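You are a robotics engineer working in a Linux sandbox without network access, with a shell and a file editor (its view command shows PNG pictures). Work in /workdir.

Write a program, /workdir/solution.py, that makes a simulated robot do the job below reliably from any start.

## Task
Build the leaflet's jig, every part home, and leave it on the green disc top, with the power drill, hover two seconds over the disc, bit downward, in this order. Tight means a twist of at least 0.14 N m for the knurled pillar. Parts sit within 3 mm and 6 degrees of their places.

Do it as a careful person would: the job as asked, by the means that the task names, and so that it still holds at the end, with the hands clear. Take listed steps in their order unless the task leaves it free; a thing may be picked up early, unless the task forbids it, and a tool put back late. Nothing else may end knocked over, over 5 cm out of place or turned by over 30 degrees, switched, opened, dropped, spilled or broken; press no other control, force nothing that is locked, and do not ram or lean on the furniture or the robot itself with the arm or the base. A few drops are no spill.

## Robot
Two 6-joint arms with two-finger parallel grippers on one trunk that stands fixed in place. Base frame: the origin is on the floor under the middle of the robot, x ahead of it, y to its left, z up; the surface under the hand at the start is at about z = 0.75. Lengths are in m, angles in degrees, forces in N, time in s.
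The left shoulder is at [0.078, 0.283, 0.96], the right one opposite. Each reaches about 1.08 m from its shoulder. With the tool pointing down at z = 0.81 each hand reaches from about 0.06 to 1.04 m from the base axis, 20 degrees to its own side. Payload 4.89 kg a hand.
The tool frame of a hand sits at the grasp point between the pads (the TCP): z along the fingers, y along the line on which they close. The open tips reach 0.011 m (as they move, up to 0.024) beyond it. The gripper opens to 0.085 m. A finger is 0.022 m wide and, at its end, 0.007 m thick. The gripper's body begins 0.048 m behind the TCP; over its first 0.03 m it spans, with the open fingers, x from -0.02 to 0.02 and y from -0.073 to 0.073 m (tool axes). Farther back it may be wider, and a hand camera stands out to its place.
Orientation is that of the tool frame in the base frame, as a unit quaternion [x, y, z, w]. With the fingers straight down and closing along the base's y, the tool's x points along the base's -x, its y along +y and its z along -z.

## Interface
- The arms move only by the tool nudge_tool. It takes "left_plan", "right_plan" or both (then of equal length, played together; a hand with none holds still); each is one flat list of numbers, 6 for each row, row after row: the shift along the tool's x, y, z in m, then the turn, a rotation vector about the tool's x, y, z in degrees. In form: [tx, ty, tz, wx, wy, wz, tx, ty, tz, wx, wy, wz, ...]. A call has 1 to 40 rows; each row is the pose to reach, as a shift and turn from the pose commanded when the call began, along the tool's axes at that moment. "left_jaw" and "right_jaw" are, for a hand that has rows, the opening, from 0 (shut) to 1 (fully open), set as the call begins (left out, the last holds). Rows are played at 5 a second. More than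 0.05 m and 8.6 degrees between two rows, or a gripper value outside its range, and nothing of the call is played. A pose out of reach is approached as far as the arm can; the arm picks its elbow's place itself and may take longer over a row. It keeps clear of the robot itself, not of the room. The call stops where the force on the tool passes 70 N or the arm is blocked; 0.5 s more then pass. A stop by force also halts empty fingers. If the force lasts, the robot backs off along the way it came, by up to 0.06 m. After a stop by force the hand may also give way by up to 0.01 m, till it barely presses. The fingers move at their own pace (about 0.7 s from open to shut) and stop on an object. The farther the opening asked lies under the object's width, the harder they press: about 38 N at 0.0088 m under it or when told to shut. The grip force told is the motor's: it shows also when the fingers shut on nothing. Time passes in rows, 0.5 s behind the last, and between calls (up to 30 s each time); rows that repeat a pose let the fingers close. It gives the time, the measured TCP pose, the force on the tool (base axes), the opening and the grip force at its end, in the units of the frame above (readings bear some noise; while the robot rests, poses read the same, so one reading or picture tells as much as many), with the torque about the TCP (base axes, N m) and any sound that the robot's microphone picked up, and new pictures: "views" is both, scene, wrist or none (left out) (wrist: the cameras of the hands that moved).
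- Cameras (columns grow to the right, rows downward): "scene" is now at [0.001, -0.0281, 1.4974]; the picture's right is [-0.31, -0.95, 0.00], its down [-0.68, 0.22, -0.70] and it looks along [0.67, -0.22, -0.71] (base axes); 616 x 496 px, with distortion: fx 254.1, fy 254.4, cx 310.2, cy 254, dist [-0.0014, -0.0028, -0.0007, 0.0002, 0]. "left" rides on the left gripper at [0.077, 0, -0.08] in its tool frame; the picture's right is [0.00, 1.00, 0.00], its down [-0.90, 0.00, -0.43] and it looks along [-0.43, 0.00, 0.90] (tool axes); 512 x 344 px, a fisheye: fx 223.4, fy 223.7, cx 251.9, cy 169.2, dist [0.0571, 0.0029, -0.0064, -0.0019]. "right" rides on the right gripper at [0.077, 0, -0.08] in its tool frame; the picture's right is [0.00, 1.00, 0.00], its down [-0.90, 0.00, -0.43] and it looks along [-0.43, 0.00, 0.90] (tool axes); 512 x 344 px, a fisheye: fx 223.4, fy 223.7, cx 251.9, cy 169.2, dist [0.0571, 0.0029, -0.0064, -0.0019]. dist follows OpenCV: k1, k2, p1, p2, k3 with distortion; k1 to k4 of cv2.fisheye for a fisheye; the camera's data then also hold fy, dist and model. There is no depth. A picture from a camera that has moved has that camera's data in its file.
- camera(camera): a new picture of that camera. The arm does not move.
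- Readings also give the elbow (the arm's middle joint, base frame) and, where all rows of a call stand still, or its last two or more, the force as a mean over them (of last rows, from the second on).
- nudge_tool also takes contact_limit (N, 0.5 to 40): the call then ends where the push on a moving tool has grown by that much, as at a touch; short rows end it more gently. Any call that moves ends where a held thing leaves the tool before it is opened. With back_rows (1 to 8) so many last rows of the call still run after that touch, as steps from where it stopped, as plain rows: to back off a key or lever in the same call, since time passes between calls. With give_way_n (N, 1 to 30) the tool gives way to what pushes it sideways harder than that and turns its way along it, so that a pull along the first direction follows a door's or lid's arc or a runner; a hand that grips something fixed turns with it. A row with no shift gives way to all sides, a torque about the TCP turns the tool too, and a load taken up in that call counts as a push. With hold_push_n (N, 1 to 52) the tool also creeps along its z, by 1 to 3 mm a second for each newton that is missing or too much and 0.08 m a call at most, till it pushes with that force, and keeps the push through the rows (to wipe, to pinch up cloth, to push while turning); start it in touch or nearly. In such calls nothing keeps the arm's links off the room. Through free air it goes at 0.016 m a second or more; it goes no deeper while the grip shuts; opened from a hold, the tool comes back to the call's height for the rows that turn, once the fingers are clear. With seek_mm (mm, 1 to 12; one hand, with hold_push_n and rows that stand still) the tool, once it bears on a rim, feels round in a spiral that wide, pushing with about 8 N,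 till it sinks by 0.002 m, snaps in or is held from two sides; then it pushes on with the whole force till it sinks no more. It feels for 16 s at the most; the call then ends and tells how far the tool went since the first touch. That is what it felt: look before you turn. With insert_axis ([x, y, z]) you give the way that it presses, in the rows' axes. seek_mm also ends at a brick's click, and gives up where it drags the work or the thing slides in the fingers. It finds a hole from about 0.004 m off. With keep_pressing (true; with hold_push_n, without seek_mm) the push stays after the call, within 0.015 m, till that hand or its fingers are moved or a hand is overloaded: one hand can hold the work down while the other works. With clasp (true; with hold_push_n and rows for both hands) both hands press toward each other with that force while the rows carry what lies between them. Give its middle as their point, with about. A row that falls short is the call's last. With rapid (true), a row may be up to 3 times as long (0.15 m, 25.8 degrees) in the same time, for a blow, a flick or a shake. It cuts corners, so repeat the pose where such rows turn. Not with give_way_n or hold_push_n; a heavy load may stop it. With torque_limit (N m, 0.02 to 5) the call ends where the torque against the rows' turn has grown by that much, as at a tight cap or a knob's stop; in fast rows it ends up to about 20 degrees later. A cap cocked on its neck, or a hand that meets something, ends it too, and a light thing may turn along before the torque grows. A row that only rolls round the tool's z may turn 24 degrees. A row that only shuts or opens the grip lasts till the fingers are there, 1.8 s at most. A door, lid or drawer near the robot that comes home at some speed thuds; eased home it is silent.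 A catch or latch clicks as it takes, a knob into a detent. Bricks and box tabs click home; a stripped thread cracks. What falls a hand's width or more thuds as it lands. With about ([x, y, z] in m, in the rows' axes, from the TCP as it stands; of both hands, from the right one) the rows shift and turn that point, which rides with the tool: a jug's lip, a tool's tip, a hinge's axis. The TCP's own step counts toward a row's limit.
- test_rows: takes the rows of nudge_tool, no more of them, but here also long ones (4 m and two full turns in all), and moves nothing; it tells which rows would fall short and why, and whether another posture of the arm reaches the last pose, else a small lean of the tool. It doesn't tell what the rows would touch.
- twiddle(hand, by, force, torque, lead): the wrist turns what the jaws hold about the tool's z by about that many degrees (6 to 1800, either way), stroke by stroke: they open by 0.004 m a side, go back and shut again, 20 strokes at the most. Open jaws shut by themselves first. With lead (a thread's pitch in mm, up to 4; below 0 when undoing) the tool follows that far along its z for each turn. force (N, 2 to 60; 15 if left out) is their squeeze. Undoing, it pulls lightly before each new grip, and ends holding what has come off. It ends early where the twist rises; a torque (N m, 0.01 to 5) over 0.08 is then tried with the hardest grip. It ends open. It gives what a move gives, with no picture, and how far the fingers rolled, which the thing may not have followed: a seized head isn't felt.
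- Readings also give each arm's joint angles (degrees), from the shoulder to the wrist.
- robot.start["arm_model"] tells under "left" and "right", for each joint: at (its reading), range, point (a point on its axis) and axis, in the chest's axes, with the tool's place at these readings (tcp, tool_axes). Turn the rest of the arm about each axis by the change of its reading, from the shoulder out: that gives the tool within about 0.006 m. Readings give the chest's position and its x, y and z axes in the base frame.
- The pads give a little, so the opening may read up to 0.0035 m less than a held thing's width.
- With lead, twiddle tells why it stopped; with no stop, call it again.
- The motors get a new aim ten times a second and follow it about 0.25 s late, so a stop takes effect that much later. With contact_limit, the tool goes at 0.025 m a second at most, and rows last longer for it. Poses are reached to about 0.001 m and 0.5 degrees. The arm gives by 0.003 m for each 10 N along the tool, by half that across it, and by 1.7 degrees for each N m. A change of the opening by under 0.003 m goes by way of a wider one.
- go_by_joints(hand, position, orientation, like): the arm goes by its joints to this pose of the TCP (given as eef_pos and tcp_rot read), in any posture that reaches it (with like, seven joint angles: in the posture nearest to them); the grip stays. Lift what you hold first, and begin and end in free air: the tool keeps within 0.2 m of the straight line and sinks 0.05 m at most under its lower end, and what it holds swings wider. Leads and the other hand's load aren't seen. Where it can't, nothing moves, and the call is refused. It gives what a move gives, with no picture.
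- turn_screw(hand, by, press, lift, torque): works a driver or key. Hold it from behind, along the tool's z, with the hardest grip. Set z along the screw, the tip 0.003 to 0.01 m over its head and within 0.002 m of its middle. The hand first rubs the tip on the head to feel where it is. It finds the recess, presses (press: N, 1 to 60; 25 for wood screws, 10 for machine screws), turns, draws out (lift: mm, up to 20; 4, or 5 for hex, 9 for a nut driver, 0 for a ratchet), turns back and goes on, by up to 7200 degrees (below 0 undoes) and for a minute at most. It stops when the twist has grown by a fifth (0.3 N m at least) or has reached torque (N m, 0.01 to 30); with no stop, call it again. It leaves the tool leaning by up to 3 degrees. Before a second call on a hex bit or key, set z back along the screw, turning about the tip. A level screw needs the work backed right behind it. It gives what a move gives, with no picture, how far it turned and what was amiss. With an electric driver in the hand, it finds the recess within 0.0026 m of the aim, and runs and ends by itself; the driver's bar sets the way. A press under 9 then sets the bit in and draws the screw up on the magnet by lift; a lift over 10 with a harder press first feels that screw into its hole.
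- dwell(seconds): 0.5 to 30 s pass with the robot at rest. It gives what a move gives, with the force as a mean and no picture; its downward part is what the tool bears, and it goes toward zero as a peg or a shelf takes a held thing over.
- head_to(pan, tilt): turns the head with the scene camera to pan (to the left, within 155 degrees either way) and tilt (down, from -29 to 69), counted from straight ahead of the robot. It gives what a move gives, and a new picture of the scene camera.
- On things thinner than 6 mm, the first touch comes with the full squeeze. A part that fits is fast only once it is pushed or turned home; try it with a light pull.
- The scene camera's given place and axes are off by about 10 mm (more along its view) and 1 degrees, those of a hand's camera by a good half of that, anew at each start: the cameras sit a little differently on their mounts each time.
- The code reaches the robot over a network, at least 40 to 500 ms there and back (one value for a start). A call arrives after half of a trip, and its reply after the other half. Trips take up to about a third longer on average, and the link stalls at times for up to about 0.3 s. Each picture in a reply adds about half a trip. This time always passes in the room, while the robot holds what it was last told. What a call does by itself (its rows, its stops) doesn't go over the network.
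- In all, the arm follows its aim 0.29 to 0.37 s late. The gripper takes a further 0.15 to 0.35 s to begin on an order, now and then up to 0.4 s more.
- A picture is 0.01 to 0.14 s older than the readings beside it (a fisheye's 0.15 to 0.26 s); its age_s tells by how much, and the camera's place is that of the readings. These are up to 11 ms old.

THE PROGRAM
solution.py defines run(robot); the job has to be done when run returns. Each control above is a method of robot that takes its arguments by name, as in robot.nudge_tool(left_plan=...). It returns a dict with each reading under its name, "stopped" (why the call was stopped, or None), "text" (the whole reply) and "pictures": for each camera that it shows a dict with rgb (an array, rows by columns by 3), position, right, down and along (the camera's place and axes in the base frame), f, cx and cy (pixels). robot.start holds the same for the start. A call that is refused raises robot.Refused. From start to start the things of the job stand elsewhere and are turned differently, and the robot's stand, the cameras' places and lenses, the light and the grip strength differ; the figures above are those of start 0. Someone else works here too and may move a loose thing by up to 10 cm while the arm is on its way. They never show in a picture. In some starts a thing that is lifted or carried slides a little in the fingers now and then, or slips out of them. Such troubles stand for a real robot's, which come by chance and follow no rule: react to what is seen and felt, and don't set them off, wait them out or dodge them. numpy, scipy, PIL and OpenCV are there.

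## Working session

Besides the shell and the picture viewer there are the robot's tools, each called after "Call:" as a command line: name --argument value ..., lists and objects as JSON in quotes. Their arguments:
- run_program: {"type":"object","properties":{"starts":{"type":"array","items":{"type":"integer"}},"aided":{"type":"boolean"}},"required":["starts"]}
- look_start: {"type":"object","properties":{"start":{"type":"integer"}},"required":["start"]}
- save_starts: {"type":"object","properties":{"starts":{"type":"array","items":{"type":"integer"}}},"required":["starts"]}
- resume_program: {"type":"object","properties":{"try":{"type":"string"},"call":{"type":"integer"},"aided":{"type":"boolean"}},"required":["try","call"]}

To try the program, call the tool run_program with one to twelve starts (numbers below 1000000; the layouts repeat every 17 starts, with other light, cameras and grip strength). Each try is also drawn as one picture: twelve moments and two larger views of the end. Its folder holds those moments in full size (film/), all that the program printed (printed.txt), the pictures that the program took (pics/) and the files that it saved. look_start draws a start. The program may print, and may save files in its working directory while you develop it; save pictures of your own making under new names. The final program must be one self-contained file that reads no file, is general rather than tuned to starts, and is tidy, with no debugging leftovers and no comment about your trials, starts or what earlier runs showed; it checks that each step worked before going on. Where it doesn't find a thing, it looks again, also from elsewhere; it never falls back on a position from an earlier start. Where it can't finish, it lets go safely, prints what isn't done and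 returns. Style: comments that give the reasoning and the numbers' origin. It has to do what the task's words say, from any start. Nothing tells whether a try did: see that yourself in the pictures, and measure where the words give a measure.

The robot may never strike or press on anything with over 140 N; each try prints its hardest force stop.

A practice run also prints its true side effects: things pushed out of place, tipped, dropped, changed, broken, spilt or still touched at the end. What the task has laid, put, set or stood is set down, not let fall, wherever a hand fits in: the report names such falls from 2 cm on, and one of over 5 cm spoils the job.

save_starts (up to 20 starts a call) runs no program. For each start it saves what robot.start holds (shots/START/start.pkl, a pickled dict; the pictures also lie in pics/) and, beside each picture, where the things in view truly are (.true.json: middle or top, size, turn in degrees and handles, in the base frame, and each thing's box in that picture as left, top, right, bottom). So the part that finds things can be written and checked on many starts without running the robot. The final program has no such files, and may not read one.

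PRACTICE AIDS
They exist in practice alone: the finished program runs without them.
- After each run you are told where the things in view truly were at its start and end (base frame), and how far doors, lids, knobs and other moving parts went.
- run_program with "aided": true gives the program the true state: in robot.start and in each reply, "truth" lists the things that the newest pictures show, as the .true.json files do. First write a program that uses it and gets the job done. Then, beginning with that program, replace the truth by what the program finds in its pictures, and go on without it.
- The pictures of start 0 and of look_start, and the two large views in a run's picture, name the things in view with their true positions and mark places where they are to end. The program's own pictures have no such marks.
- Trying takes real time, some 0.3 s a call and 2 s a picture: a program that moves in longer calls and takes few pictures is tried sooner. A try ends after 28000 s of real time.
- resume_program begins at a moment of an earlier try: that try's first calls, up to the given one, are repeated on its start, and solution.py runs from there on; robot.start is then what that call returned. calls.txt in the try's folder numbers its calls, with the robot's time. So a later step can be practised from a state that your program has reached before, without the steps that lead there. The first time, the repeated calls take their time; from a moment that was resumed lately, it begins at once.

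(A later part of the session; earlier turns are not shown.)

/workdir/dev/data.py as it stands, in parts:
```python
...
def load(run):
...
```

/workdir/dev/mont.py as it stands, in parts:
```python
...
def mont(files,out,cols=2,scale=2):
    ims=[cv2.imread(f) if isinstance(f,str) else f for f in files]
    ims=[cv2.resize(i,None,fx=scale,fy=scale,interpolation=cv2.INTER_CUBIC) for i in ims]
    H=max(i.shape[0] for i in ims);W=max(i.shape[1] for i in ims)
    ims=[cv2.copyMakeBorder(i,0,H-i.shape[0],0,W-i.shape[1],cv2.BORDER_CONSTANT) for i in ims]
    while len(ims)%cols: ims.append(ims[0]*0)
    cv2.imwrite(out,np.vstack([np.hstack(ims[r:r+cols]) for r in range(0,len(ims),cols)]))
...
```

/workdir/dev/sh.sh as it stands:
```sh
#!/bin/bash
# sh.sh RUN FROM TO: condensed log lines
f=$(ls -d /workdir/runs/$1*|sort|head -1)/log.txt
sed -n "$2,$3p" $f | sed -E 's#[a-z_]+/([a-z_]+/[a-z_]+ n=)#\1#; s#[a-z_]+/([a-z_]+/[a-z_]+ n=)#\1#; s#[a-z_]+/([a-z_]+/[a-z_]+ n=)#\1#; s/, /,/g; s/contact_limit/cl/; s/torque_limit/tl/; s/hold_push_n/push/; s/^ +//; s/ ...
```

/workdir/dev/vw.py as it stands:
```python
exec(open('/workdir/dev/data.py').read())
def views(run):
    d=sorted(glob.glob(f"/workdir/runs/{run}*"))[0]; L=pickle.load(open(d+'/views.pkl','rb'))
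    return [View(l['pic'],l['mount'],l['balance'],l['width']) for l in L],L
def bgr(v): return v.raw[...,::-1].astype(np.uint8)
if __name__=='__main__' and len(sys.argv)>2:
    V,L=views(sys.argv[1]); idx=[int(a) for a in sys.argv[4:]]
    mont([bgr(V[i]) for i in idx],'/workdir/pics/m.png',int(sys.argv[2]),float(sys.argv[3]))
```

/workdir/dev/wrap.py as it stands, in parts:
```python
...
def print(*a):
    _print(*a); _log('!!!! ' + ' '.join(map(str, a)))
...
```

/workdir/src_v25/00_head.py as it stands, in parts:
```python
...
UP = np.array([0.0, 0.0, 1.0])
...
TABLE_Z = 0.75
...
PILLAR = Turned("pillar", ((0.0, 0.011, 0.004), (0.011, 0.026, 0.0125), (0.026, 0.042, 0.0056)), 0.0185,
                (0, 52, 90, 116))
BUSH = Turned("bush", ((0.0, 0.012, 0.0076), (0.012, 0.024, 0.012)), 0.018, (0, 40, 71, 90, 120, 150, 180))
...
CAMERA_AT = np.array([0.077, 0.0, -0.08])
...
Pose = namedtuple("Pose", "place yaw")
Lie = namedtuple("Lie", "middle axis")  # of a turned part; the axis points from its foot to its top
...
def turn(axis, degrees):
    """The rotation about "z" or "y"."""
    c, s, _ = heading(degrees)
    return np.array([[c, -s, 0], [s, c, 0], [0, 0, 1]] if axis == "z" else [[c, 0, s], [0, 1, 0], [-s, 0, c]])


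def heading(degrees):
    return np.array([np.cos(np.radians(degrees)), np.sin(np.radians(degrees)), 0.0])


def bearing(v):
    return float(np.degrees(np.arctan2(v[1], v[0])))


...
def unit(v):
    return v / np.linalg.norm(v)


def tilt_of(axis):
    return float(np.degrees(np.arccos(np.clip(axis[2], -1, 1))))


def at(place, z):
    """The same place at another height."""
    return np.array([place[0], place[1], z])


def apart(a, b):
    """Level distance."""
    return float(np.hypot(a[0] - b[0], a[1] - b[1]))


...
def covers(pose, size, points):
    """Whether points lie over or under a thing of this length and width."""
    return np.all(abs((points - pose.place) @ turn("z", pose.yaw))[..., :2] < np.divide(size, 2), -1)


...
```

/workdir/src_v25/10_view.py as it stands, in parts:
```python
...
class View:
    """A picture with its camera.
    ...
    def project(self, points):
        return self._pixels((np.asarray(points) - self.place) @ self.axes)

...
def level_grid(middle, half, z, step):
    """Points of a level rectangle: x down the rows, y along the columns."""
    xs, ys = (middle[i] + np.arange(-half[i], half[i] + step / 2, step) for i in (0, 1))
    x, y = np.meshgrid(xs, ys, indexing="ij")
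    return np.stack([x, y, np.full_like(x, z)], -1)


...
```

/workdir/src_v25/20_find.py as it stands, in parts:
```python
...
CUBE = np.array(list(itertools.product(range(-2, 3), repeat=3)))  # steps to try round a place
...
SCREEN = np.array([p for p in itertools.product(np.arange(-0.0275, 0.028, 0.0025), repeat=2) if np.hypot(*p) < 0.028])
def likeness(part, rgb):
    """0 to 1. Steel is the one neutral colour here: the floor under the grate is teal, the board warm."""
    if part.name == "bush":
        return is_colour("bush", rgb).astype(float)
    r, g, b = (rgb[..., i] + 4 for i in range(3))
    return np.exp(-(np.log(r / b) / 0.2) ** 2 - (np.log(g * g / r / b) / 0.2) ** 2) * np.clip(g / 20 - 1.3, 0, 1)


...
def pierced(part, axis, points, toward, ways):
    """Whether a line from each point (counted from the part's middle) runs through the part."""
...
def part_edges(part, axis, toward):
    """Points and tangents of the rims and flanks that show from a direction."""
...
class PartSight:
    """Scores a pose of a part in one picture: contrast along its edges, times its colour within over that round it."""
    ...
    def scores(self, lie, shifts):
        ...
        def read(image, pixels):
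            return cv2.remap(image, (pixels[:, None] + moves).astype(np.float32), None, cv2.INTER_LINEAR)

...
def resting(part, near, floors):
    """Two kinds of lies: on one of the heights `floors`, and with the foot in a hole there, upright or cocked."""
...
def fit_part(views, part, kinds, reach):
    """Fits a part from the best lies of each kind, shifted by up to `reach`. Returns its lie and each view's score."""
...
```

```bash
cd /workdir && W=200 dev/sh.sh 034_start76 250 420
```

```text
422.3 l fit_pillar/go n=2  p=[0.662,0.1511,0.8219] yaw=11.1 lean=0.3 F=[-0.8,-0.1,-0.1] w=0.0249 g=29.6 
423.9 l fit_pillar/go n=4  p=[0.6622,0.1514,0.8224] yaw=9.7 lean=19.9 F=[0.4,0.4,0.0] w=0.0249 g=29.4 
425.7 l let_go/rest n=3 0.046 p=[0.6622,0.1519,0.8225] yaw=9.7 lean=20.0 F=[0.0,0.2,-0.2] w=0.0457 g=0.0 
!!!! fit pillar: injected drop
427.0 l withdraw/go n=2  p=[0.6641,0.1494,0.8319] yaw=9.7 lean=20.0 F=[0.0,0.4,-0.2] w=0.0457 g=0.0 
(v 40) TRUE pillar [0.689,0.176,0.783] yaw 87.0 tilt 116
match_plate [0.732,0.1585,0.782] -90.0 [0.86,0.36,0.37,0.86]
(v 41) match_plate [0.8002,0.221,0.784] -103.0 [0.74,0.42,0.36,0.43]
(v 42 43 44 45 46) fit_part [0.6865,0.1738,0.7775] tilt 0 az 0 [0.16,0.12] 
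(v 47) score approach_part 0.12
460.0 l approach_part/go n=2  p=[0.686,0.1739,0.8254] yaw=-0.1 lean=0.1 F=[0.1,-1.0,-0.1] w=0.0463 g=0.0 
463.1 l feel/go n=11 {'cl': 6} p=[0.6864,0.1737,0.7956] yaw=-0.1 lean=0.1 F=[-0.5,0.4,-0.1] w=0.0463 g=0.0 
465.1 l grasp/rest n=3 0.016 p=[0.6864,0.1737,0.7957] yaw=0.5 lean=0.1 F=[0.1,0.1,0.1] w=0.0266 g=29.4 
466.8 l carry_low/go n=4  p=[0.6868,0.1735,0.8183] yaw=0.5 lean=0.1 F=[0.1,-0.2,0.1] w=0.0266 g=29.1 
472.1 l carry_low/go n=14 {'cl': 4} p=[0.7869,0.1615,0.829] yaw=-44.9 lean=0.2 F=[-0.1,0.1,-1.5] w=0.0266 g=28.6 
(v 48) TRUE pillar [0.789,0.16,0.817] yaw 40.0 tilt 114
match_plate [0.7998,0.2211,0.784] -103.0 [0.58,0.26,0.34,0.59]
473.7 l enter/go n=2  p=[0.7866,0.1614,0.8289] yaw=-44.8 lean=0.2 F=[-0.4,0.3,-0.7] w=0.0266 g=28.8 
476.1 l feel/go n=8 {'cl': 4} p=[0.7859,0.1604,0.8092] yaw=-44.8 lean=0.2 F=[-0.7,-0.8,-1.3] w=0.0266 g=29.1 
!!!! fit pillar: the pillar 1 met nothing
477.7 l put_back/go n=4  p=[0.7863,0.1605,0.8287] yaw=-44.8 lean=0.2 F=[-0.2,0.1,-0.6] w=0.0266 g=28.9 
482.0 l put_back/go n=17  p=[0.6948,0.1734,0.8364] yaw=-3.4 lean=0.3 F=[0.1,-1.4,-0.9] w=0.0266 g=29.2 
483.2 l set_down/go n=2  p=[0.6867,0.173,0.8369] yaw=0.2 lean=0.3 F=[0.1,-0.8,-0.3] w=0.0266 g=28.7 
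487.1 l feel/go n=19 {'cl': 3} p=[0.6861,0.1733,0.7954] yaw=0.2 lean=0.3 F=[0.7,0.1,0.2] w=0.0259 g=28.6 ["row 16: touch
488.9 l let_go/rest n=3 0.046 p=[0.6861,0.1733,0.7954] yaw=0.2 lean=0.3 F=[0.3,0.0,0.1] w=0.0465 g=0.1 
490.5 l withdraw/go n=4  p=[0.6859,0.1724,0.8458] yaw=0.2 lean=0.3 F=[0.5,-0.1,0.1] w=0.0465 g=0.0 
(v 49) TRUE pillar [0.688,0.174,0.783] yaw 83.0 tilt 115
match_plate [0.7321,0.1586,0.782] -90.0 [0.86,0.36,0.39,0.86]
(v 50) TRUE pillar [0.814,0.283,0.794] yaw 119.0 tilt 0
match_plate [0.7999,0.2207,0.784] -103.0 [0.76,0.41,0.38,0.76]
(v 51 52 53 54 55) fit_part [0.686,0.1717,0.7775] tilt 0 az 0 [0.18,0.12] 
(v 56) score approach_part 0.12
523.2 l approach_part/go n=2  p=[0.6849,0.1721,0.826] yaw=-0.3 lean=0.6 F=[0.7,0.1,0.0] w=0.0462 g=0.1 
526.4 l feel/go n=12 {'cl': 6} p=[0.6857,0.1722,0.7957] yaw=-0.3 lean=0.6 F=[0.0,0.4,-0.6] w=0.0462 g=0.0 
528.4 l grasp/rest n=3 0.016 p=[0.6856,0.1721,0.7957] yaw=-0.3 lean=0.6 F=[0.1,0.3,0.2] w=0.0259 g=27.9 
530.1 l carry_low/go n=4  p=[0.6855,0.1721,0.8182] yaw=-0.3 lean=0.6 F=[0.5,-0.2,-1.1] w=0.0259 g=27.5 
535.4 l carry_low/go n=14 {'cl': 4} p=[0.7853,0.1617,0.8291] yaw=-45.2 lean=0.5 F=[-0.4,-0.5,-0.4] w=0.0259 g=28.2 
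(v 57) TRUE pillar [0.787,0.16,0.816] yaw 37.0 tilt 114
match_plate [0.8005,0.2206,0.784] -103.1 [0.59,0.26,0.37,0.59]
537.0 l enter/go n=2  p=[0.7853,0.1616,0.8292] yaw=-45.2 lean=0.5 F=[0.4,0.0,-0.3] w=0.0259 g=27.4 
539.4 l feel/go n=8 {'cl': 4} p=[0.7866,0.1602,0.8095] yaw=-45.2 lean=0.5 F=[0.9,1.0,-0.4] w=0.0259 g=27.2 
!!!! fit pillar: the pillar 1 met nothing
541.0 l put_back/go n=4  p=[0.7858,0.1604,0.8293] yaw=-45.2 lean=0.5 F=[-0.2,-0.2,-0.8] w=0.0259 g=27.4 
545.2 l put_back/go n=17  p=[0.6937,0.1701,0.8357] yaw=-3.7 lean=0.5 F=[0.0,0.3,-1.0] w=0.0259 g=27.2 
546.5 l set_down/go n=2  p=[0.6864,0.1717,0.8362] yaw=-0.1 lean=0.4 F=[0.4,0.3,-0.6] w=0.0259 g=27.8 
550.4 l feel/go n=19 {'cl': 3} p=[0.6853,0.1724,0.7955] yaw=-0.1 lean=0.4 F=[0.3,-0.3,-0.3] w=0.0244 g=24.2 ["row 16: touch
552.2 l let_go/rest n=3 0.046 p=[0.6852,0.1724,0.7955] yaw=-0.1 lean=0.4 F=[0.0,-0.0,-0.0] w=0.0466 g=0.0 
553.9 l withdraw/go n=4  p=[0.686,0.1707,0.8462] yaw=-0.1 lean=0.4 F=[0.2,0.5,-0.4] w=0.0466 g=0.1 
(v 58) TRUE pillar [0.687,0.172,0.783] yaw 73.0 tilt 115
match_plate [0.7321,0.1584,0.782] -90.0 [0.88,0.36,0.36,0.88]
(v 59) match_plate [0.8001,0.2208,0.784] -103.0 [0.76,0.42,0.36,0.76]
(v 60 61 62 63 64) fit_part [0.6848,0.1694,0.7775] tilt 0 az 0 [0.18,0.11] 
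(v 65) score approach_part 0.13
587.0 l approach_part/go n=2  p=[0.6846,0.1701,0.8249] yaw=0.0 lean=0.1 F=[0.3,-1.0,-0.2] w=0.0463 g=0.1 
590.0 l feel/go n=11 {'cl': 6} p=[0.6852,0.17,0.795] yaw=0.0 lean=0.1 F=[-0.2,1.1,-0.9] w=0.0463 g=0.0 
592.0 l grasp/rest n=3 0.016 p=[0.6851,0.17,0.795] yaw=0.0 lean=0.1 F=[-0.2,0.2,0.0] w=0.0242 g=24.1 
593.5 l carry_low/go n=3  p=[0.6851,0.169,0.8151] yaw=0.0 lean=0.1 F=[0.2,-0.2,-0.9] w=0.0242 g=24.0 
598.8 l carry_low/go n=15 {'cl': 4} p=[0.785,0.16,0.8299] yaw=-45.0 lean=0.0 F=[-1.0,-0.7,-0.1] w=0.0242 g=24.0 
(v 66) TRUE pillar [0.787,0.158,0.818] yaw 29.0 tilt 115
match_plate [0.8,0.2207,0.784] -103.1 [0.62,0.26,0.36,0.62]
600.4 l enter/go n=2  p=[0.7859,0.1596,0.8298] yaw=-45.0 lean=0.0 F=[-0.6,0.2,-0.4] w=0.0242 g=24.0 
603.0 l feel/go n=8 {'cl': 4} p=[0.7855,0.1603,0.8092] yaw=-45.0 lean=0.0 F=[-0.2,-0.4,0.8] w=0.0242 g=24.5 ["row 8: touch
604.8 l let_go/rest n=3 0.037 p=[0.7855,0.1602,0.8092] yaw=-45.0 lean=0.0 F=[-0.1,-0.1,-0.1] w=0.037 g=0.1 
608.6 l fit_pillar/go n=15  p=[0.7852,0.1594,0.8134] yaw=60.3 lean=0.1 F=[-0.9,0.7,1.3] w=0.0376 g=0.5 
609.8 l screw/go n=2  p=[0.7856,0.1594,0.812] yaw=60.3 lean=0.2 F=[0.9,-1.1,2.2] w=0.0376 g=1.3 
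613.2 l screw/stroke n=10 0.0{'tl': 0.1} p=[0.7842,0.1601,0.8113] yaw=-105.2 lean=0.1 F=[-2.0,-0.6,4.5] w=0.0275 g=29.9 
616.9 l screw/stroke n=10 0.036 p=[0.7857,0.1596,0.8116] yaw=59.9 lean=0.3 F=[0.5,0.3,-0.4] w=0.0362 g=0.1 
618.1 l screw/go n=2  p=[0.7856,0.1596,0.8106] yaw=59.9 lean=0.3 F=[-1.0,0.0,0.3] w=0.0362 g=0.0 
621.4 l screw/stroke n=10 0.0{'tl': 0.1} p=[0.7854,0.1605,0.8107] yaw=-105.1 lean=0.2 F=[-2.4,0.7,3.0] w=0.0345 g=29.6 
623.2 l fit_pillar/rest n=3 0.04 p=[0.7853,0.1605,0.8099] yaw=-105.3 lean=0.3 F=[-0.3,0.2,1.1] w=0.0399 g=0.0 
624.9 l fit_pillar/go n=4  p=[0.7854,0.1601,0.8556] yaw=-105.3 lean=0.3 F=[0.2,0.5,1.0] w=0.0399 g=0.1 
!!!! fit pillar: the pillar is not between the fingers
626.1 l withdraw/go n=2  p=[0.7851,0.1601,0.8652] yaw=-105.3 lean=0.3 F=[0.0,0.4,-0.4] w=0.0399 g=0.1 
(v 67) TRUE pillar [0.814,0.283,0.794] yaw 119.0 tilt 0
TRUE pillar [0.792,0.172,0.797] yaw 114.0 tilt 115
match_plate [0.7321,0.1586,0.782] -90.0 [0.86,0.36,0.36,0.86]
(v 68) match_plate [0.8,0.2208,0.784] -103.0 [0.62,0.38,0.37,0.63]
642.1 l feel/go n=10 {'cl': 4} p=[0.7881,0.16,0.8352] yaw=59.7 lean=0.3 F=[-0.4,-1.3,2.7] w=0.0 g=21.5 
643.8 l over_seat/go n=4  p=[0.7886,0.16,0.8639] yaw=59.7 lean=0.2 F=[-0.1,-0.1,-0.3] w=0.0 g=21.2 
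over_seat None
(v 69 70 71 72 73) fit_part [0.7949,0.1697,0.7973] tilt 116 az 174 [0.45,0.51] 
(v 74) score approach_part 0.44
673.4 l approach_part/go n=3  p=[0.7835,0.1704,0.8461] yaw=-6.2 lean=12.8 F=[-0.6,-0.1,-0.1] w=0.0384 g=0.1 
676.6 l feel/go n=12 {'cl': 6} p=[0.7901,0.1702,0.8169] yaw=-6.2 lean=12.8 F=[0.9,-0.4,0.4] w=0.0384 g=0.1 
678.4 l grasp/rest n=3 0.008 p=[0.7901,0.1703,0.8169] yaw=-6.2 lean=12.8 F=[0.0,0.2,-0.1] w=0.0251 g=30.1 
```

```bash
cd /workdir && W=200 dev/sh.sh 034_start76 518 595;  W=200 dev/sh.sh 034_start76 824 860
```

```text
==== fit_bridge () t=892.5
(v 82) TRUE jig base [0.802,0.223,0.777] yaw -108.0 tilt 0
TRUE jig bridge [0.728,0.165,0.776] yaw -93.0 tilt 0
TRUE pillar [0.821,0.282,0.794] yaw 113.0 tilt 0
TRUE pillar [0.782,0.164,0.794] yaw -68.0 tilt 0
TRUE jig board [0.743,0.163,0.76] yaw -90.0 tilt 0
match_plate [0.8019,0.2216,0.784] -108.4 [0.64,0.4,0.07,0.64]
(v 83) match_plate [0.7281,0.1636,0.782] -93.0 [0.82,0.36,0.31,0.82]
face 0.86 -0.08
!!!! fit bridge: there is no room to grip the bridge
906.8 l withdraw/go n=5  p=[0.7319,0.1111,0.9385] yaw=-90.2 lean=0.2 F=[0.6,0.1,0.3] w=0.0851 g=0.1 
(v 84) match_plate None [0.0,0.03,0.0,0.19]
(v 85) match_plate [0.802,0.2214,0.784] -108.4 [0.62,0.41,0.36,0.62]
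(v 86) 923.1 l feel/go n=23 {'cl': 4} p=[0.7292,0.1641,0.8058] yaw=-92.9 lean=0.1 F=[-0.5,-0.6,0.8] w=0.0 g=19.9 ["row 22: touch
927.5 l draw_bridge_away/go n=18 {'push': 6} p=[0.6978,0.1736,0.8056] yaw=-92.9 lean=0.2 F=[1.7,-0.6,6.0] w=0.0 g=20.5 
929.2 l draw_bridge_away/go n=4  p=[0.6972,0.1746,0.8635] yaw=-92.9 lean=0.1 F=[-0.5,-1.0,-0.1] w=0.0 g=24.5 
(v 87) TRUE jig bridge [0.711,0.17,0.776] yaw -86.0 tilt 0
match_plate [0.7113,0.1686,0.782] 93.7 [0.04,0.02,0.03,0.88]
face -0.17 0.94
!!!! fit bridge: there is no room to grip the bridge
(v 88) match_plate None [0.0,0.0,0.0,0.09]
(v 89) match_plate [0.8019,0.2213,0.784] -108.3 [0.64,0.41,0.38,0.64]
(v 90) 949.5 l feel/go n=23 {'cl': 4} p=[0.7113,0.1672,0.8058] yaw=-86.3 lean=0.3 F=[-0.6,0.2,0.5] w=0.0001 g=22.8 ["row 22: touch
952.4 l draw_bridge_away/go n=10 {'push': 6} p=[0.6965,0.1721,0.8058] yaw=-86.3 lean=0.2 F=[2.2,-0.4,5.5] w=0.0001 g=20.0 
954.0 l draw_bridge_away/go n=4  p=[0.6963,0.1732,0.8622] yaw=-86.3 lean=0.3 F=[0.1,-0.5,0.0] w=0.0001 g=22.7 
(v 91) TRUE jig bridge [0.705,0.172,0.776] yaw -84.0 tilt 0
match_plate [0.7051,0.1709,0.782] 95.8 [0.11,0.03,0.05,0.87]
face -0.20 0.93
(v 92) match_plate [0.7051,0.1705,0.782] 275.7 [0.78,0.33,0.34,0.78]
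961.0 l take_plate/go n=2  p=[0.7052,0.1706,0.824] yaw=-84.2 lean=0.4 F=[-0.5,0.2,-0.4] w=0.0566 g=0.0 
964.2 l feel/go n=12 {'cl': 6} p=[0.7047,0.1707,0.7947] yaw=-84.2 lean=0.4 F=[1.1,0.6,-0.2] w=0.0566 g=0.0 
966.2 l grasp/rest n=3 0.031 p=[0.7047,0.1707,0.7948] yaw=-84.2 lean=0.3 F=[0.0,-0.0,0.2] w=0.0399 g=27.2 
967.6 l carry_low/go n=2  p=[0.7045,0.1701,0.8024] yaw=-84.2 lean=0.4 F=[-0.2,-0.2,-1.8] w=0.0399 g=27.0 
971.7 l carry_low/go n=12 {'cl': 4} p=[0.727,0.2463,0.8036] yaw=-108.3 lean=0.4 F=[0.5,0.2,-1.1] w=0.0399 g=27.7 
(v 93) TRUE jig bridge [0.727,0.247,0.785] yaw -108.0 tilt 0
match_plate [0.8021,0.2212,0.784] -108.3 [0.38,0.15,0.32]
973.4 l carry_low/go n=2  p=[0.726,0.2466,0.8032] yaw=-108.2 lean=0.4 F=[-0.6,-0.9,-1.9] w=0.0399 g=27.3 
978.8 l carry_low/go n=12 {'cl': 4} p=[0.802,0.2214,0.8548] yaw=-108.2 lean=0.4 F=[0.0,-0.6,-2.1] w=0.0399 g=27.4 
980.0 l enter/go n=2  p=[0.8031,0.221,0.8552] yaw=-108.2 lean=0.4 F=[0.1,-0.5,-2.2] w=0.0399 g=27.5 
983.4 l feel/go n=14 {'cl': 4} p=[0.8018,0.2211,0.823] yaw=-108.3 lean=0.4 F=[-0.2,-0.3,-1.9] w=0.0399 g=27.2 ["row 14: touch
985.2 l fit_bridge/rest n=5 {'push': 10} p=[0.8022,0.2213,0.8228] yaw=-108.3 lean=0.3 F=[-2.8,0.6,7.1] w=0.0399 g=27.5 
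987.6 l let_go/rest n=3 0.056 p=[0.8022,0.2213,0.8228] yaw=-108.3 lean=0.4 F=[0.0,0.0,0.0] w=0.0562 g=0.0 
989.2 l fit_bridge/go n=4  p=[0.8027,0.2211,0.8643] yaw=-108.3 lean=0.3 F=[1.3,-0.3,0.3] w=0.0562 g=0.1 
(v 94) TRUE jig bridge [0.802,0.222,0.804] yaw -108.0 tilt 0
match_plate [0.8024,0.2214,0.811] -108.3 [0.73,0.34,0.35,0.73]
==== fit_bush (1,) t=992.7
==== jig_to_disc () t=1400.0
(v 134) TRUE bush [0.81,0.243,0.81] yaw -101.0 tilt 0
TRUE pillar [0.783,0.164,0.794] yaw -68.0 tilt 0
TRUE bush [0.796,0.201,0.81] yaw -117.0 tilt 0
match_plate [0.8024,0.2237,0.811] -108.5 [0.34,0.21,0.18,0.35]
!!!! jig to disc: there is no room to grip the base
(v 135 136) match_plate [0.8028,0.2213,0.811] -108.4 [0.54,0.31,0.29,0.54]
(v 137) match_plate [0.8025,0.2207,0.811] -108.3 [0.42,0.22,0.29,0.36]
1435.6 l take_plate/go n=3  p=[0.8026,0.2208,0.8214] yaw=-108.6 lean=0.4 F=[0.8,0.1,0.0] w=0.0699 g=0.0 
1438.8 l feel/go n=12 {'cl': 6} p=[0.8037,0.2204,0.791] yaw=-108.6 lean=0.4 F=[-0.9,-0.6,0.3] w=0.0699 g=0.0 
1440.6 l grasp/rest n=3 0.044 p=[0.8032,0.2205,0.7909] yaw=-108.6 lean=0.4 F=[-1.6,0.4,0.2] w=0.0538 g=26.4 
1442.3 l carry_low/go n=2  p=[0.8032,0.2205,0.7995] yaw=-108.6 lean=0.4 F=[0.1,-0.8,-7.5] w=0.0538 g=25.3 
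1447.2 l carry_low/go n=20 {'cl': 4} p=[0.7533,0.1674,0.7997] yaw=-38.6 lean=0.4 F=[0.6,0.9,-6.9] w=0.0538 g=26.0 
1452.2 l carry_low/go n=21 {'cl': 4} p=[0.7023,0.1133,0.799] yaw=31.4 lean=0.1 F=[0.9,0.2,-8.9] w=0.0538 g=25.5 
1453.5 l set_down/go n=2  p=[0.7024,0.1134,0.799] yaw=31.3 lean=0.1 F=[-0.9,0.7,-8.1] w=0.0538 g=25.5 
1455.4 l feel/go n=9 {'cl': 6} p=[0.7038,0.113,0.7909] yaw=31.3 lean=0.1 F=[0.8,-0.1,-4.7] w=0.0538 g=26.0 ["row 6: touch
1457.4 l let_go/rest n=3 0.07 p=[0.7038,0.113,0.7909] yaw=31.8 lean=0.1 F=[-0.0,0.0,-1.0] w=0.0703 g=0.1 
1459.0 l move_base/go n=4  p=[0.7036,0.1136,0.8412] yaw=31.8 lean=0.2 F=[-0.8,1.4,0.1] w=0.0708 g=0.1 
(v 138) TRUE jig base [0.702,0.112,0.777] yaw 32.0 tilt 0
TRUE jig bridge [0.702,0.113,0.804] yaw 32.0 tilt 0
```

```bash
cd /workdir && cat > dev/q41.py <<'E'
# one file for each inspection with truth
exec(open('/workdir/dev/vw.py').read().split("if __name__")[0])
import re
os.makedirs('/workdir/dev/insp',exist_ok=True)
index=[]
for d in sorted(glob.glob('/workdir/runs/0[2-9]*')):
    if not os.path.exists(d+'/views.pkl'): continue
    try: L=pickle.load(open(d+'/views.pkl','rb'))
    except Exception as e: print(d,e); continue
    if not L or not any(l.get('truth') for l in L): continue
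    log=open(d+'/log.txt').read().split('\n'); step=None; kind={}
    for s in log:
        if s.startswith('===='): step=s.split()[1]
        m=re.match(r'\s+view (\d+)',s)
        if m: kind[int(m[1])]=step
    last={}; i=0; run=os.path.basename(d)
    while i<len(L):
        l=L[i]
        for t in l['truth'] or []:
            if t['name'] in('jig base','jig bridge','jig board') and 'centre' in t: last[t['name']]=t
        if 'inspect' in l['who'] and i+1<len(L) and 'inspect' in L[i+1]['who']:
            part='bush' if kind.get(i)=='fit_bush' else 'pillar'
            cam=l['place']+l['axes']@CAMERA_AT
            T=[t for q in L[i:i+2] for t in q['truth'] or [] if part in t['name'] and 'tilt' in t]
            if T and 'jig board' in last:
                t=min(T,key=lambda t:apart(t['centre'],cam))
                if apart(t['centre'],cam)<0.02:
                    near=at(cam,t['centre'][2]+0.005)
                    p=near + np.array([0.02 * heading(yaw) for yaw in range(0, 360, 45)])
                    h=np.full(len(p),TABLE_Z)
                    for n,top in (('jig board',0.01),('jig base',0.007),('jig bridge',0.006)):
                        q=last.get(n)
                        if q and q['tilt']<5: h=np.maximum(h,covers(Pose(np.array(q['centre']),q['yaw']),q['size'][:2],p)*(q['centre'][2]+top))
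                    name=f'{run}_{i}'
                    third=[L[i+2]] if i+2<len(L) and 'approach_part' in L[i+2]['who'] else []
                    pickle.dump([{k:q[k] for k in('pic','mount','balance','width','place','axes')} for q in L[i:i+2]+third],open(f'/workdir/dev/insp/{name}.pkl','wb'))
                    index.append(dict(name=name,part=part,truth=t,near=near,floors=set(np.round(h,3))))
            i+=1
        i+=1
pickle.dump(index,open('/workdir/dev/insp/index.pkl','wb'))
from collections import Counter
for part in('pillar','bush'): print(part,sorted(Counter(c['truth']['tilt'] for c in index if c['part']==part).items()))
E
OMP_NUM_THREADS=1 python3 dev/q41.py; rm dev/inspections.pkl; python3 dev/vw.py 034_start76 3 1.2 45 46 47 48 54 66
```

```text
pillar [(0, 215), (7, 1), (13, 1), (65, 1), (68, 1), (90, 47), (97, 1), (108, 1), (115, 11), (116, 18), (180, 10)]
bush [(0, 204), (15, 1), (32, 1), (35, 1), (37, 6), (38, 4), (71, 1), (90, 21)]
```

View /workdir/pics/m.png

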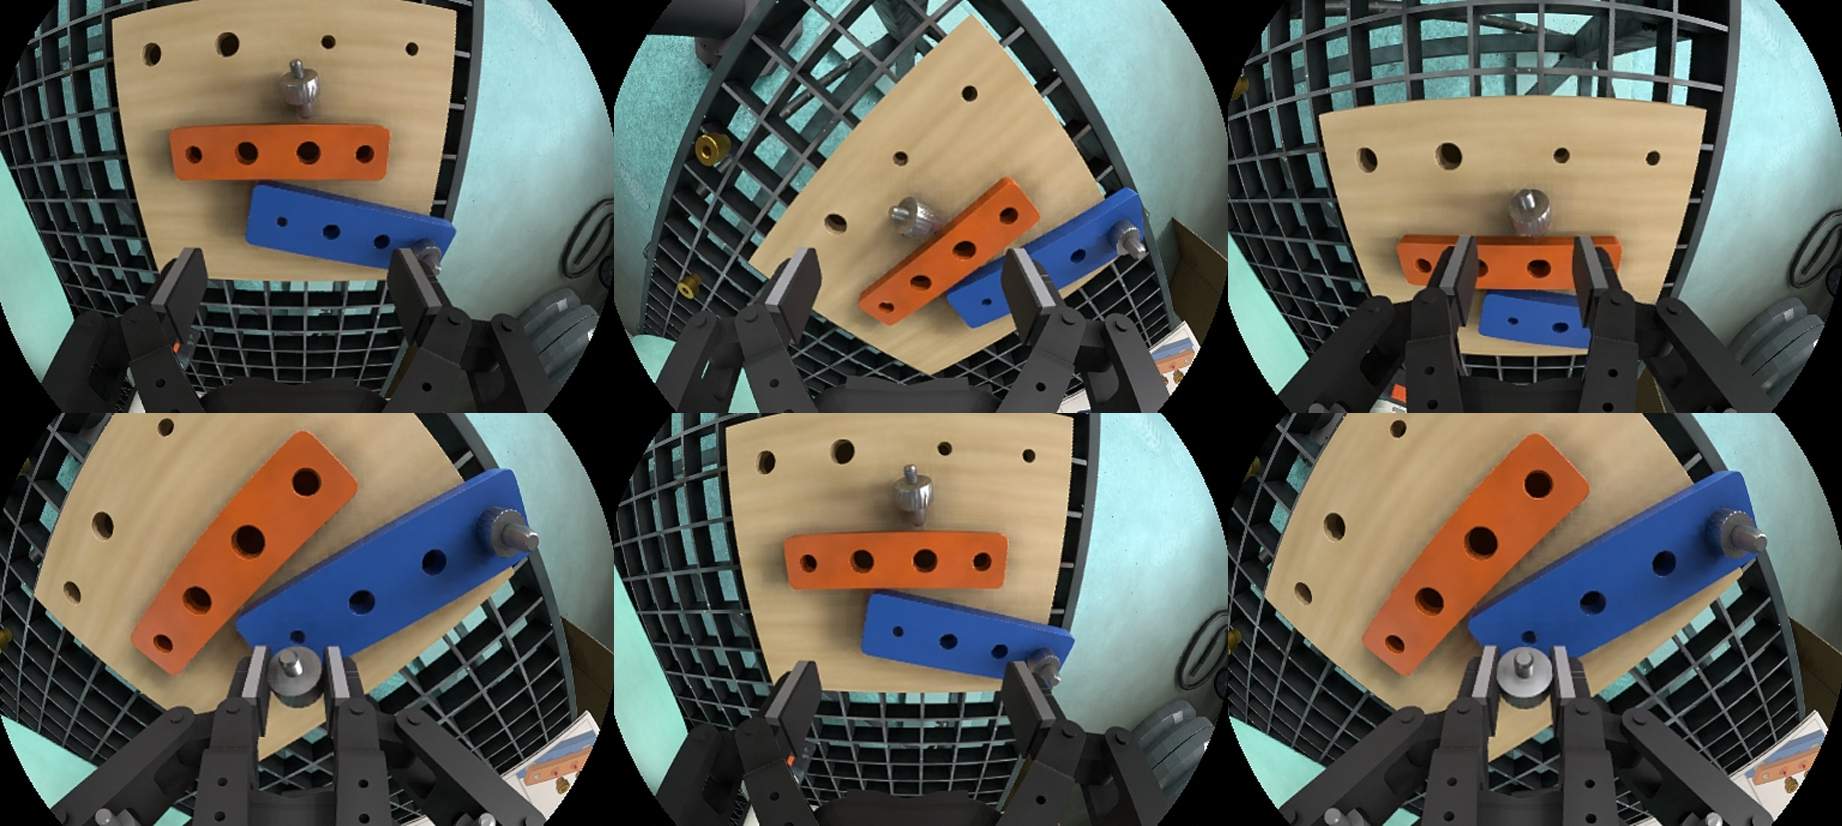

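```bash
cd /workdir && cat > dev/q42.py <<'E'
# python3 dev/q42.py VARIANT_FILE part [every]
exec(open('/workdir/dev/vw.py').read().split("if __name__")[0])
from multiprocessing import Pool
var=sys.argv[1]
if var!='src': exec(open(f'/workdir/dev/{var}.py').read())
I=[c for c in pickle.load(open('/workdir/dev/insp/index.pkl','rb')) if c['part']==sys.argv[2]]
every=int(sys.argv[3]) if len(sys.argv)>3 else 4
I=[c for n,c in enumerate(I) if c['truth']['tilt'] not in(0,180) or n%every==0]
def one(c):
    part=BUSH if c['part']=='bush' else PILLAR
    V=[View(l['pic'],l['mount'],l['balance'],l['width']) for l in pickle.load(open(f"/workdir/dev/insp/{c['name']}.pkl",'rb'))]
    t0=time.process_time(); lie,s=fit_part(V[:2],part,resting(part,c['near'],c['floors']),0.018)
    dt=time.process_time()-t0
    third=PartSight(V[2],part).scores(lie,CUBE*0.0005).max() if len(V)>2 else np.nan
    return c['name'],c['truth'],tuple(lie),s,dt,third
if __name__=='__main__':
    with Pool(2) as p: R=p.map(one,I,2)
    pickle.dump(R,open(f'/workdir/dev/res_{var}_{sys.argv[2]}.pkl','wb'))
    print(var,len(R),'time',np.mean([r[4] for r in R]).round(1))
    e=np.array([abs(tilt_of(r[2][1])-r[1]['tilt']) for r in R]); f=np.array([r[1]['tilt'] not in(0,180) for r in R])
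    print('fallen: >20:',(e[f]>20).sum(),'>8:',(e[f]>8).sum(),'>4:',(e[f]>4).sum(),'of',f.sum(),' standing wrong:',((e[~f]>8)&(e[~f]<170)).sum(),'of',(~f).sum())
    d=np.array([apart(r[2][0],r[1]['centre']) for r in R]); print('place median/90%/max',np.percentile(d,[50,90,100]), 'min score',np.percentile([np.mean(r[3]) for r in R],[0,5,50]), 'third',np.nanpercentile([r[5] for r in R],[0,5,50]))
    for r,x in zip(R,e):
        if 170>x>8: print(' ',r[0],r[1]['centre'],r[1]['tilt'],'->',np.round(r[2][0],3),round(tilt_of(r[2][1])),'az',round(bearing(r[2][1])),np.round(r[3],2))
E
export OMP_NUM_THREADS=1; time python3 dev/q42.py src pillar
```

```text
src 141 time 5.2
fallen: >20: 6 >8: 7 >4: 19 of 82  standing wrong: 0 of 59
place median/90%/max [0.002  0.004  0.0047] min score [0.141  0.1978 0.3424] third [0.0998 0.1681 0.2977]
  033_start83_69 [0.73, 0.144, 0.804] 13 -> [0.733 0.143 0.788] 0 az 0 [0.4  0.22]
  033_start83_81 [0.758, 0.151, 0.801] 108 -> [0.761 0.15  0.788] 0 az 0 [0.26 0.14]
  034_start65_94 [0.671, 0.281, 0.783] 115 -> [0.671 0.278 0.778] 0 az 0 [0.18 0.23]
  034_start68_52 [0.586, 0.328, 0.783] 116 -> [0.585 0.329 0.775] 32 az 144 [0.15 0.29]
  034_start76_45 [0.689, 0.176, 0.783] 116 -> [0.687 0.174 0.778] 0 az 0 [0.16 0.12]
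  034_start76_54 [0.688, 0.174, 0.783] 115 -> [0.686 0.172 0.778] 0 az 0 [0.18 0.12]
  034_start76_63 [0.687, 0.172, 0.783] 115 -> [0.685 0.169 0.778] 0 az 0 [0.18 0.11]
real	6m23.659s
user	12m13.211s
sys	0m5.579s
```

```bash
cd /workdir && cat > dev/vB.py <<'E'
def fit_part(views, part, kinds, reach):
    sights = [PartSight(view, part) for view in views]

    def ranked(lies, shifts):
        found = []
        for lie in lies:
            scores = np.mean([sight.scores(lie, shifts) for sight in sights], 0)
            found.append((scores.max(), Lie(lie.middle + shifts[scores.argmax()], lie.axis)))
        return sorted(found, key=lambda pair: -pair[0])

    def refined(lie, tips=(0,)):
        turns = (0,) if abs(lie.axis[2]) > 0.999 else (-1, 0, 1)
        for swing, step in ((0.2, 0.001), (0.1, 0.0007), (0.1, 0.0005), (0.05, 0.0003)):
            axes = [turn("z", bearing(lie.axis) + a * swing * 57) @ turn("y", tilt_of(lie.axis) + b * swing * 57) @ UP for a in turns for b in tips]
            score, lie = ranked([Lie(lie.middle, axis) for axis in axes], CUBE * step)[0]
        return score / 1.05 ** (len(turns) > 1) / 1.1 ** (len(tips) > 1), lie

    shifts = level_grid((0, 0), (reach, reach), 0, 0.0015).reshape(-1, 3)
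    starts = [lie for lies in kinds for n, (_, lie) in enumerate(ranked(lies, shifts)) if n < 6 or lie.axis[2] > 0.999]
    fits = sorted(map(refined, starts), key=lambda pair: -pair[0])
    fits += [refined(lie, (-1, 0, 1)) for _, lie in fits[:3] if abs(lie.axis[2]) < 0.999]
    _, lie = max(fits, key=lambda pair: pair[0])
    scores = [sight.scores(lie, np.zeros((1, 3)))[0] for sight in sights]
    if lie.axis[2] > 0.999:  # the pictures give the height within 0.003; what it stands on gives it better
        heights = [other.middle[2] for other in starts if other.axis[2] > 0.999]
        lie = Lie(at(lie.middle, min(heights, key=lambda z: abs(z - lie.middle[2]))), UP)
    return lie, scores
E
cat > dev/q43.py <<'E'
exec(open('/workdir/dev/vw.py').read().split("if __name__")[0])
I=pickle.load(open('/workdir/dev/insp/index.pkl','rb')); I={c['name']:c for c in I}
names=['033_start83_69','033_start83_81','034_start65_94','034_start68_52','034_start76_45','034_start76_63']
def like2(view):
    rgb=view.raw*view.balance
    n=likeness(PILLAR,rgb)
    bg=cv2.medianBlur(np.clip(rgb,0,255).astype(np.uint8),71).astype(np.float32)
    d=np.linalg.norm(np.log((rgb+10)/(bg+10)),axis=-1)
    return n,np.clip(d/0.7,0,1)
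tiles=[]
for n in names:
    c=I[n]
    V=[View(l['pic'],l['mount'],l['balance'],l['width']) for l in pickle.load(open(f"/workdir/dev/insp/{n}.pkl",'rb'))][:2]
    for v in V:
        u,w=v.project(np.array(c['truth']['centre'])).astype(int); s=np.s_[max(w-45,0):max(w-45,0)+90,u-45:u+45]
        a,b=like2(v)
        tiles+=[bgr(v)[s]]+[np.dstack([(x[s]*255).astype(np.uint8)]*3) for x in (a,b)]
mont(tiles,'/workdir/pics/m.png',6,2.6)
E
export OMP_NUM_THREADS=1; python3 dev/q43.py; time python3 dev/q42.py vB pillar
```

```text
vB 141 time 5.6
fallen: >20: 4 >8: 6 >4: 12 of 82  standing wrong: 0 of 59
place median/90%/max [0.0021 0.0039 0.005 ] min score [0.141  0.2002 0.3401] third [0.0998 0.1514 0.2995]
  033_start83_69 [0.73, 0.144, 0.804] 13 -> [0.733 0.143 0.788] 0 az 0 [0.4  0.22]
  033_start83_81 [0.758, 0.151, 0.801] 108 -> [0.758 0.151 0.786] 90 az -9 [0.35 0.08]
  034_start68_52 [0.586, 0.328, 0.783] 116 -> [0.584 0.33  0.778] 35 az 147 [0.15 0.27]
  034_start76_45 [0.689, 0.176, 0.783] 116 -> [0.687 0.174 0.778] 0 az 0 [0.16 0.12]
  034_start76_54 [0.688, 0.174, 0.783] 115 -> [0.686 0.172 0.778] 0 az 0 [0.18 0.12]
  034_start76_63 [0.687, 0.172, 0.783] 115 -> [0.685 0.169 0.778] 0 az 0 [0.18 0.11]
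real	6m55.726s
user	13m18.375s
sys	0m5.272s
```

View /workdir/pics/m.png

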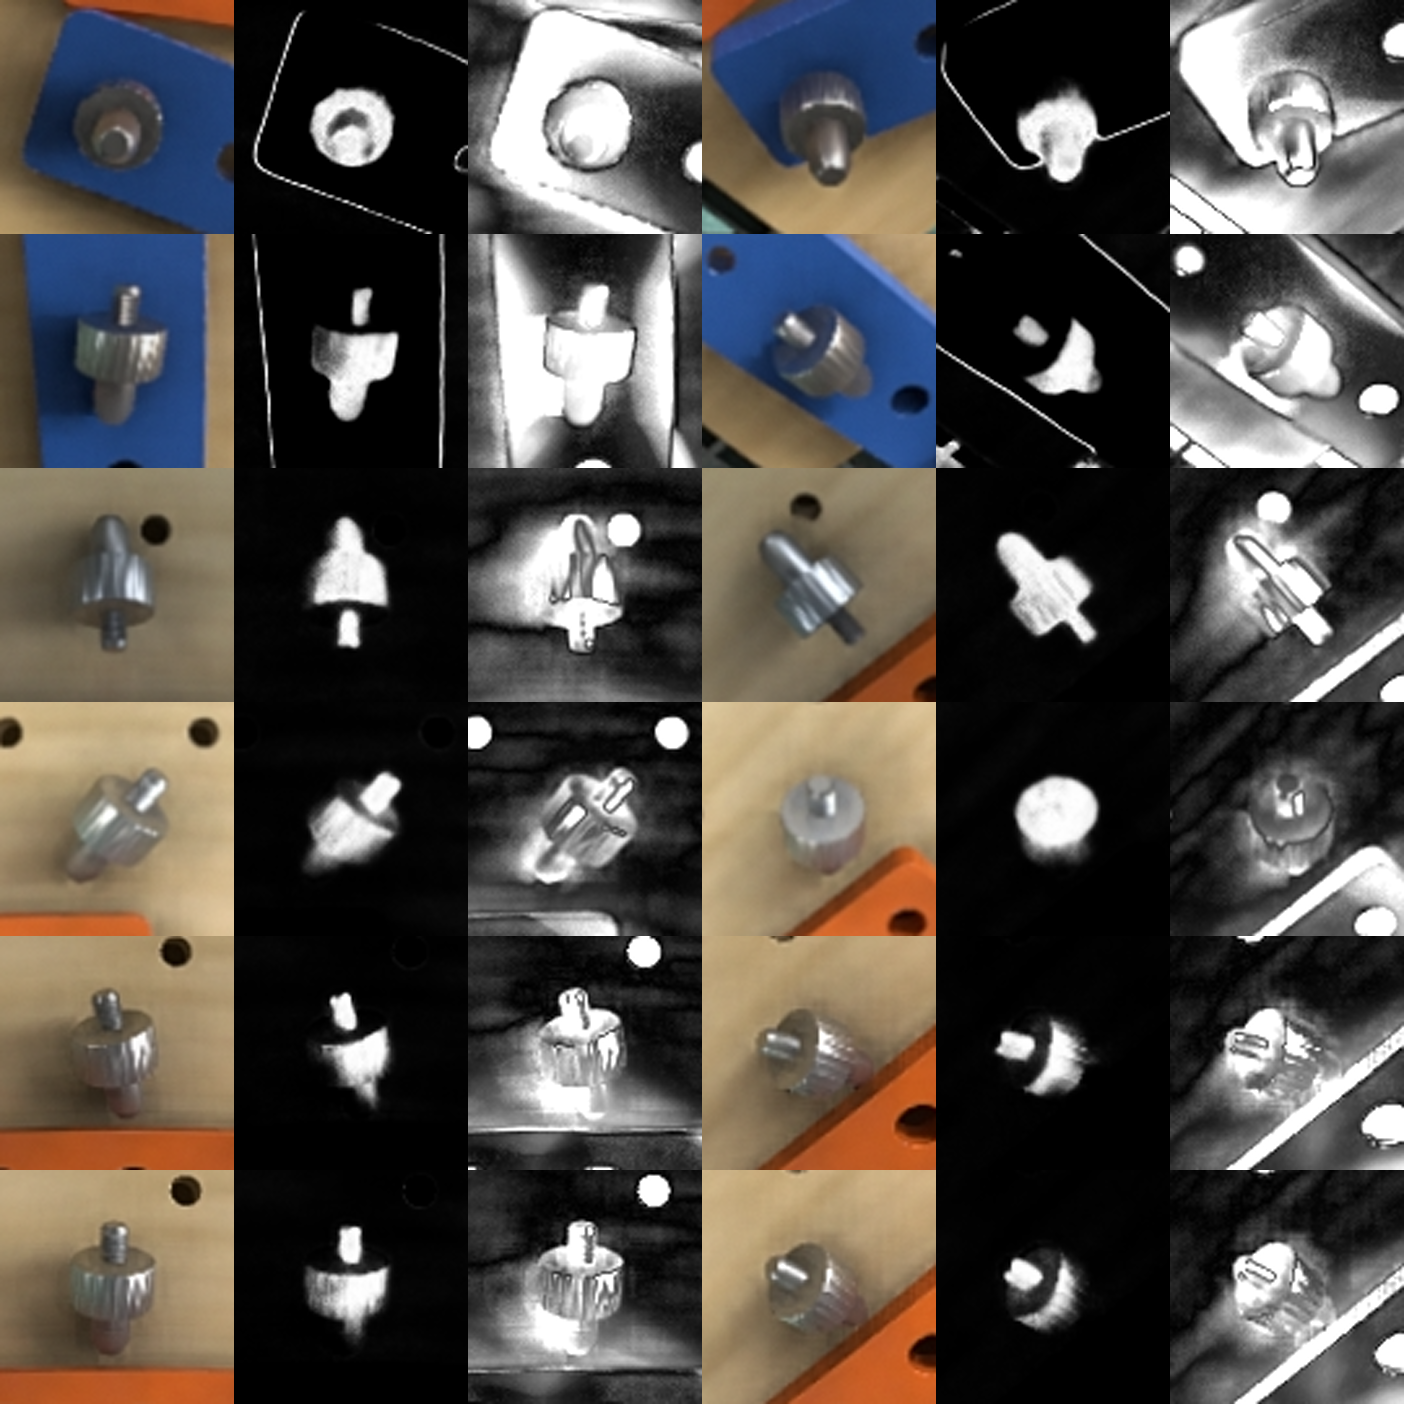

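```bash
cd /workdir && mk() { cat > dev/$1.py <<E
exec(open('/workdir/dev/vB.py').read())
def _scores(self, lie, shifts):
    view, (middle, axis) = self.view, lie
    toward = unit(view.place - middle)
    moves = view.project(middle + shifts) - view.project(middle)
    def read(image, pixels):
        return cv2.remap(image, (pixels[:, None] + moves).astype(np.float32), None, cv2.INTER_LINEAR)
    points, tangents = part_edges(self.part, axis, toward)
    pixels = view.project(middle + points)
    along = view.project(middle + points + 1e-4 * tangents) - pixels
    along = (along / np.linalg.norm(along, axis=1, keepdims=True)).astype(np.float32)[..., None, None]
    slope = read(self.slopes[0], pixels) * along[:, 1] - read(self.slopes[1], pixels) * along[:, 0]
    edges = np.tanh(np.sqrt(np.einsum("ijk,ijk->ij", slope, slope)) / 0.25).mean(0)
    side = unit(np.cross(axis, toward) + 1e-6)
    screen = SCREEN @ np.array([side, np.cross(side, toward)])
    covered = pierced(self.part, axis, screen, toward, np.arange(-0.02, 0.021, 0.002))
    colour = read(self.colour, view.project(middle + screen))
    inside, outside = colour[covered].mean(0), colour[~covered].mean(0)
    c = np.maximum(inside[:, 0] / (inside[:, 1] + 0.05) - outside[:, 0] / (outside[:, 1] + 0.05), 0)
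    area = covered.sum() / 90
    return $2
PartSight.scores=_scores
E
}; mk vC1 "edges * c * area ** 0.5"; mk vC2 "edges * np.sqrt(c * area)"; mk vC3 "edges * c * area"; export OMP_NUM_THREADS=1; for v in vC2 vC1 vC3; do python3 dev/q42.py $v pillar 6 > dev/out_$v.txt; done; cat dev/out_vC?.txt
```

```text
Still running in the background as job /tmp/bash_jobs.1000/b3f8f42a0ac9 (pid 14038).
```

```bash
cd /workdir && cat dev/out_vC?.txt
```

```text
vC1 124 time 5.1
fallen: >20: 0 >8: 2 >4: 5 of 82  standing wrong: 1 of 42
place median/90%/max [0.0022 0.004  0.005 ] min score [0.1539 0.2108 0.3474] third [0.0967 0.1655 0.3086]
  030_start63_20 [0.503, 0.338, 0.771] 0 -> [0.505 0.337 0.763] 116 az 66 [0.39 0.07]
  033_start83_69 [0.73, 0.144, 0.804] 13 -> [0.733 0.143 0.788] 0 az 0 [0.35 0.22]
  033_start83_81 [0.758, 0.151, 0.801] 108 -> [0.758 0.151 0.786] 90 az -9 [0.38 0.08]
vC2 124 time 5.9
fallen: >20: 0 >8: 2 >4: 3 of 82  standing wrong: 1 of 42
place median/90%/max [0.0021 0.004  0.0049] min score [0.2604 0.332  0.4346] third [0.2042 0.2977 0.4233]
  030_start63_20 [0.503, 0.338, 0.771] 0 -> [0.505 0.338 0.764] 116 az 66 [0.52 0.17]
  033_start83_69 [0.73, 0.144, 0.804] 13 -> [0.733 0.143 0.788] 0 az 0 [0.4  0.34]
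  033_start83_81 [0.758, 0.151, 0.801] 108 -> [0.758 0.151 0.785] 90 az -9 [0.5  0.17]
vC3 124 time 6.0
fallen: >20: 0 >8: 2 >4: 3 of 82  standing wrong: 1 of 42
place median/90%/max [0.0022 0.004  0.005 ] min score [0.1672 0.2232 0.3424] third [0.1219 0.175  0.3218]
  030_start63_20 [0.503, 0.338, 0.771] 0 -> [0.505 0.337 0.763] 116 az 66 [0.43 0.07]
  033_start83_69 [0.73, 0.144, 0.804] 13 -> [0.733 0.143 0.788] 0 az 0 [0.29 0.23]
  033_start83_81 [0.758, 0.151, 0.801] 108 -> [0.758 0.151 0.786] 90 az -9 [0.41 0.09]
```

```bash
cd /workdir && python3 dev/vw.py 030_start63 2 1.5 20 21; python3 - <<'E'
import pickle,numpy as np
for v in('src','vB'):
    for r in pickle.load(open(f'/workdir/dev/res_{v}_pillar.pkl','rb')):
        if r[0]=='030_start63_20': print(v,r)
E
```

```text
src ('030_start63_20', {'name': 'knurled pillar', 'centre': [0.503, 0.338, 0.771], 'size': [0.025, 0.025, 0.042], 'yaw': 106.0, 'tilt': 0, 'foot_top_z': [0.75, 0.792]}, (array([0.50432061, 0.33709848, 0.7685    ]), array([0., 0., 1.])), [np.float32(0.44505355), np.float32(0.040802546)], 3.6036756029999992, nan)
vB ('030_start63_20', {'name': 'knurled pillar', 'centre': [0.503, 0.338, 0.771], 'size': [0.025, 0.025, 0.042], 'yaw': 106.0, 'tilt': 0, 'foot_top_z': [0.75, 0.792]}, (array([0.50432061, 0.33709848, 0.7685    ]), array([0., 0., 1.])), [np.float32(0.44505355), np.float32(0.040802546)], 4.739886143999996, nan)
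```

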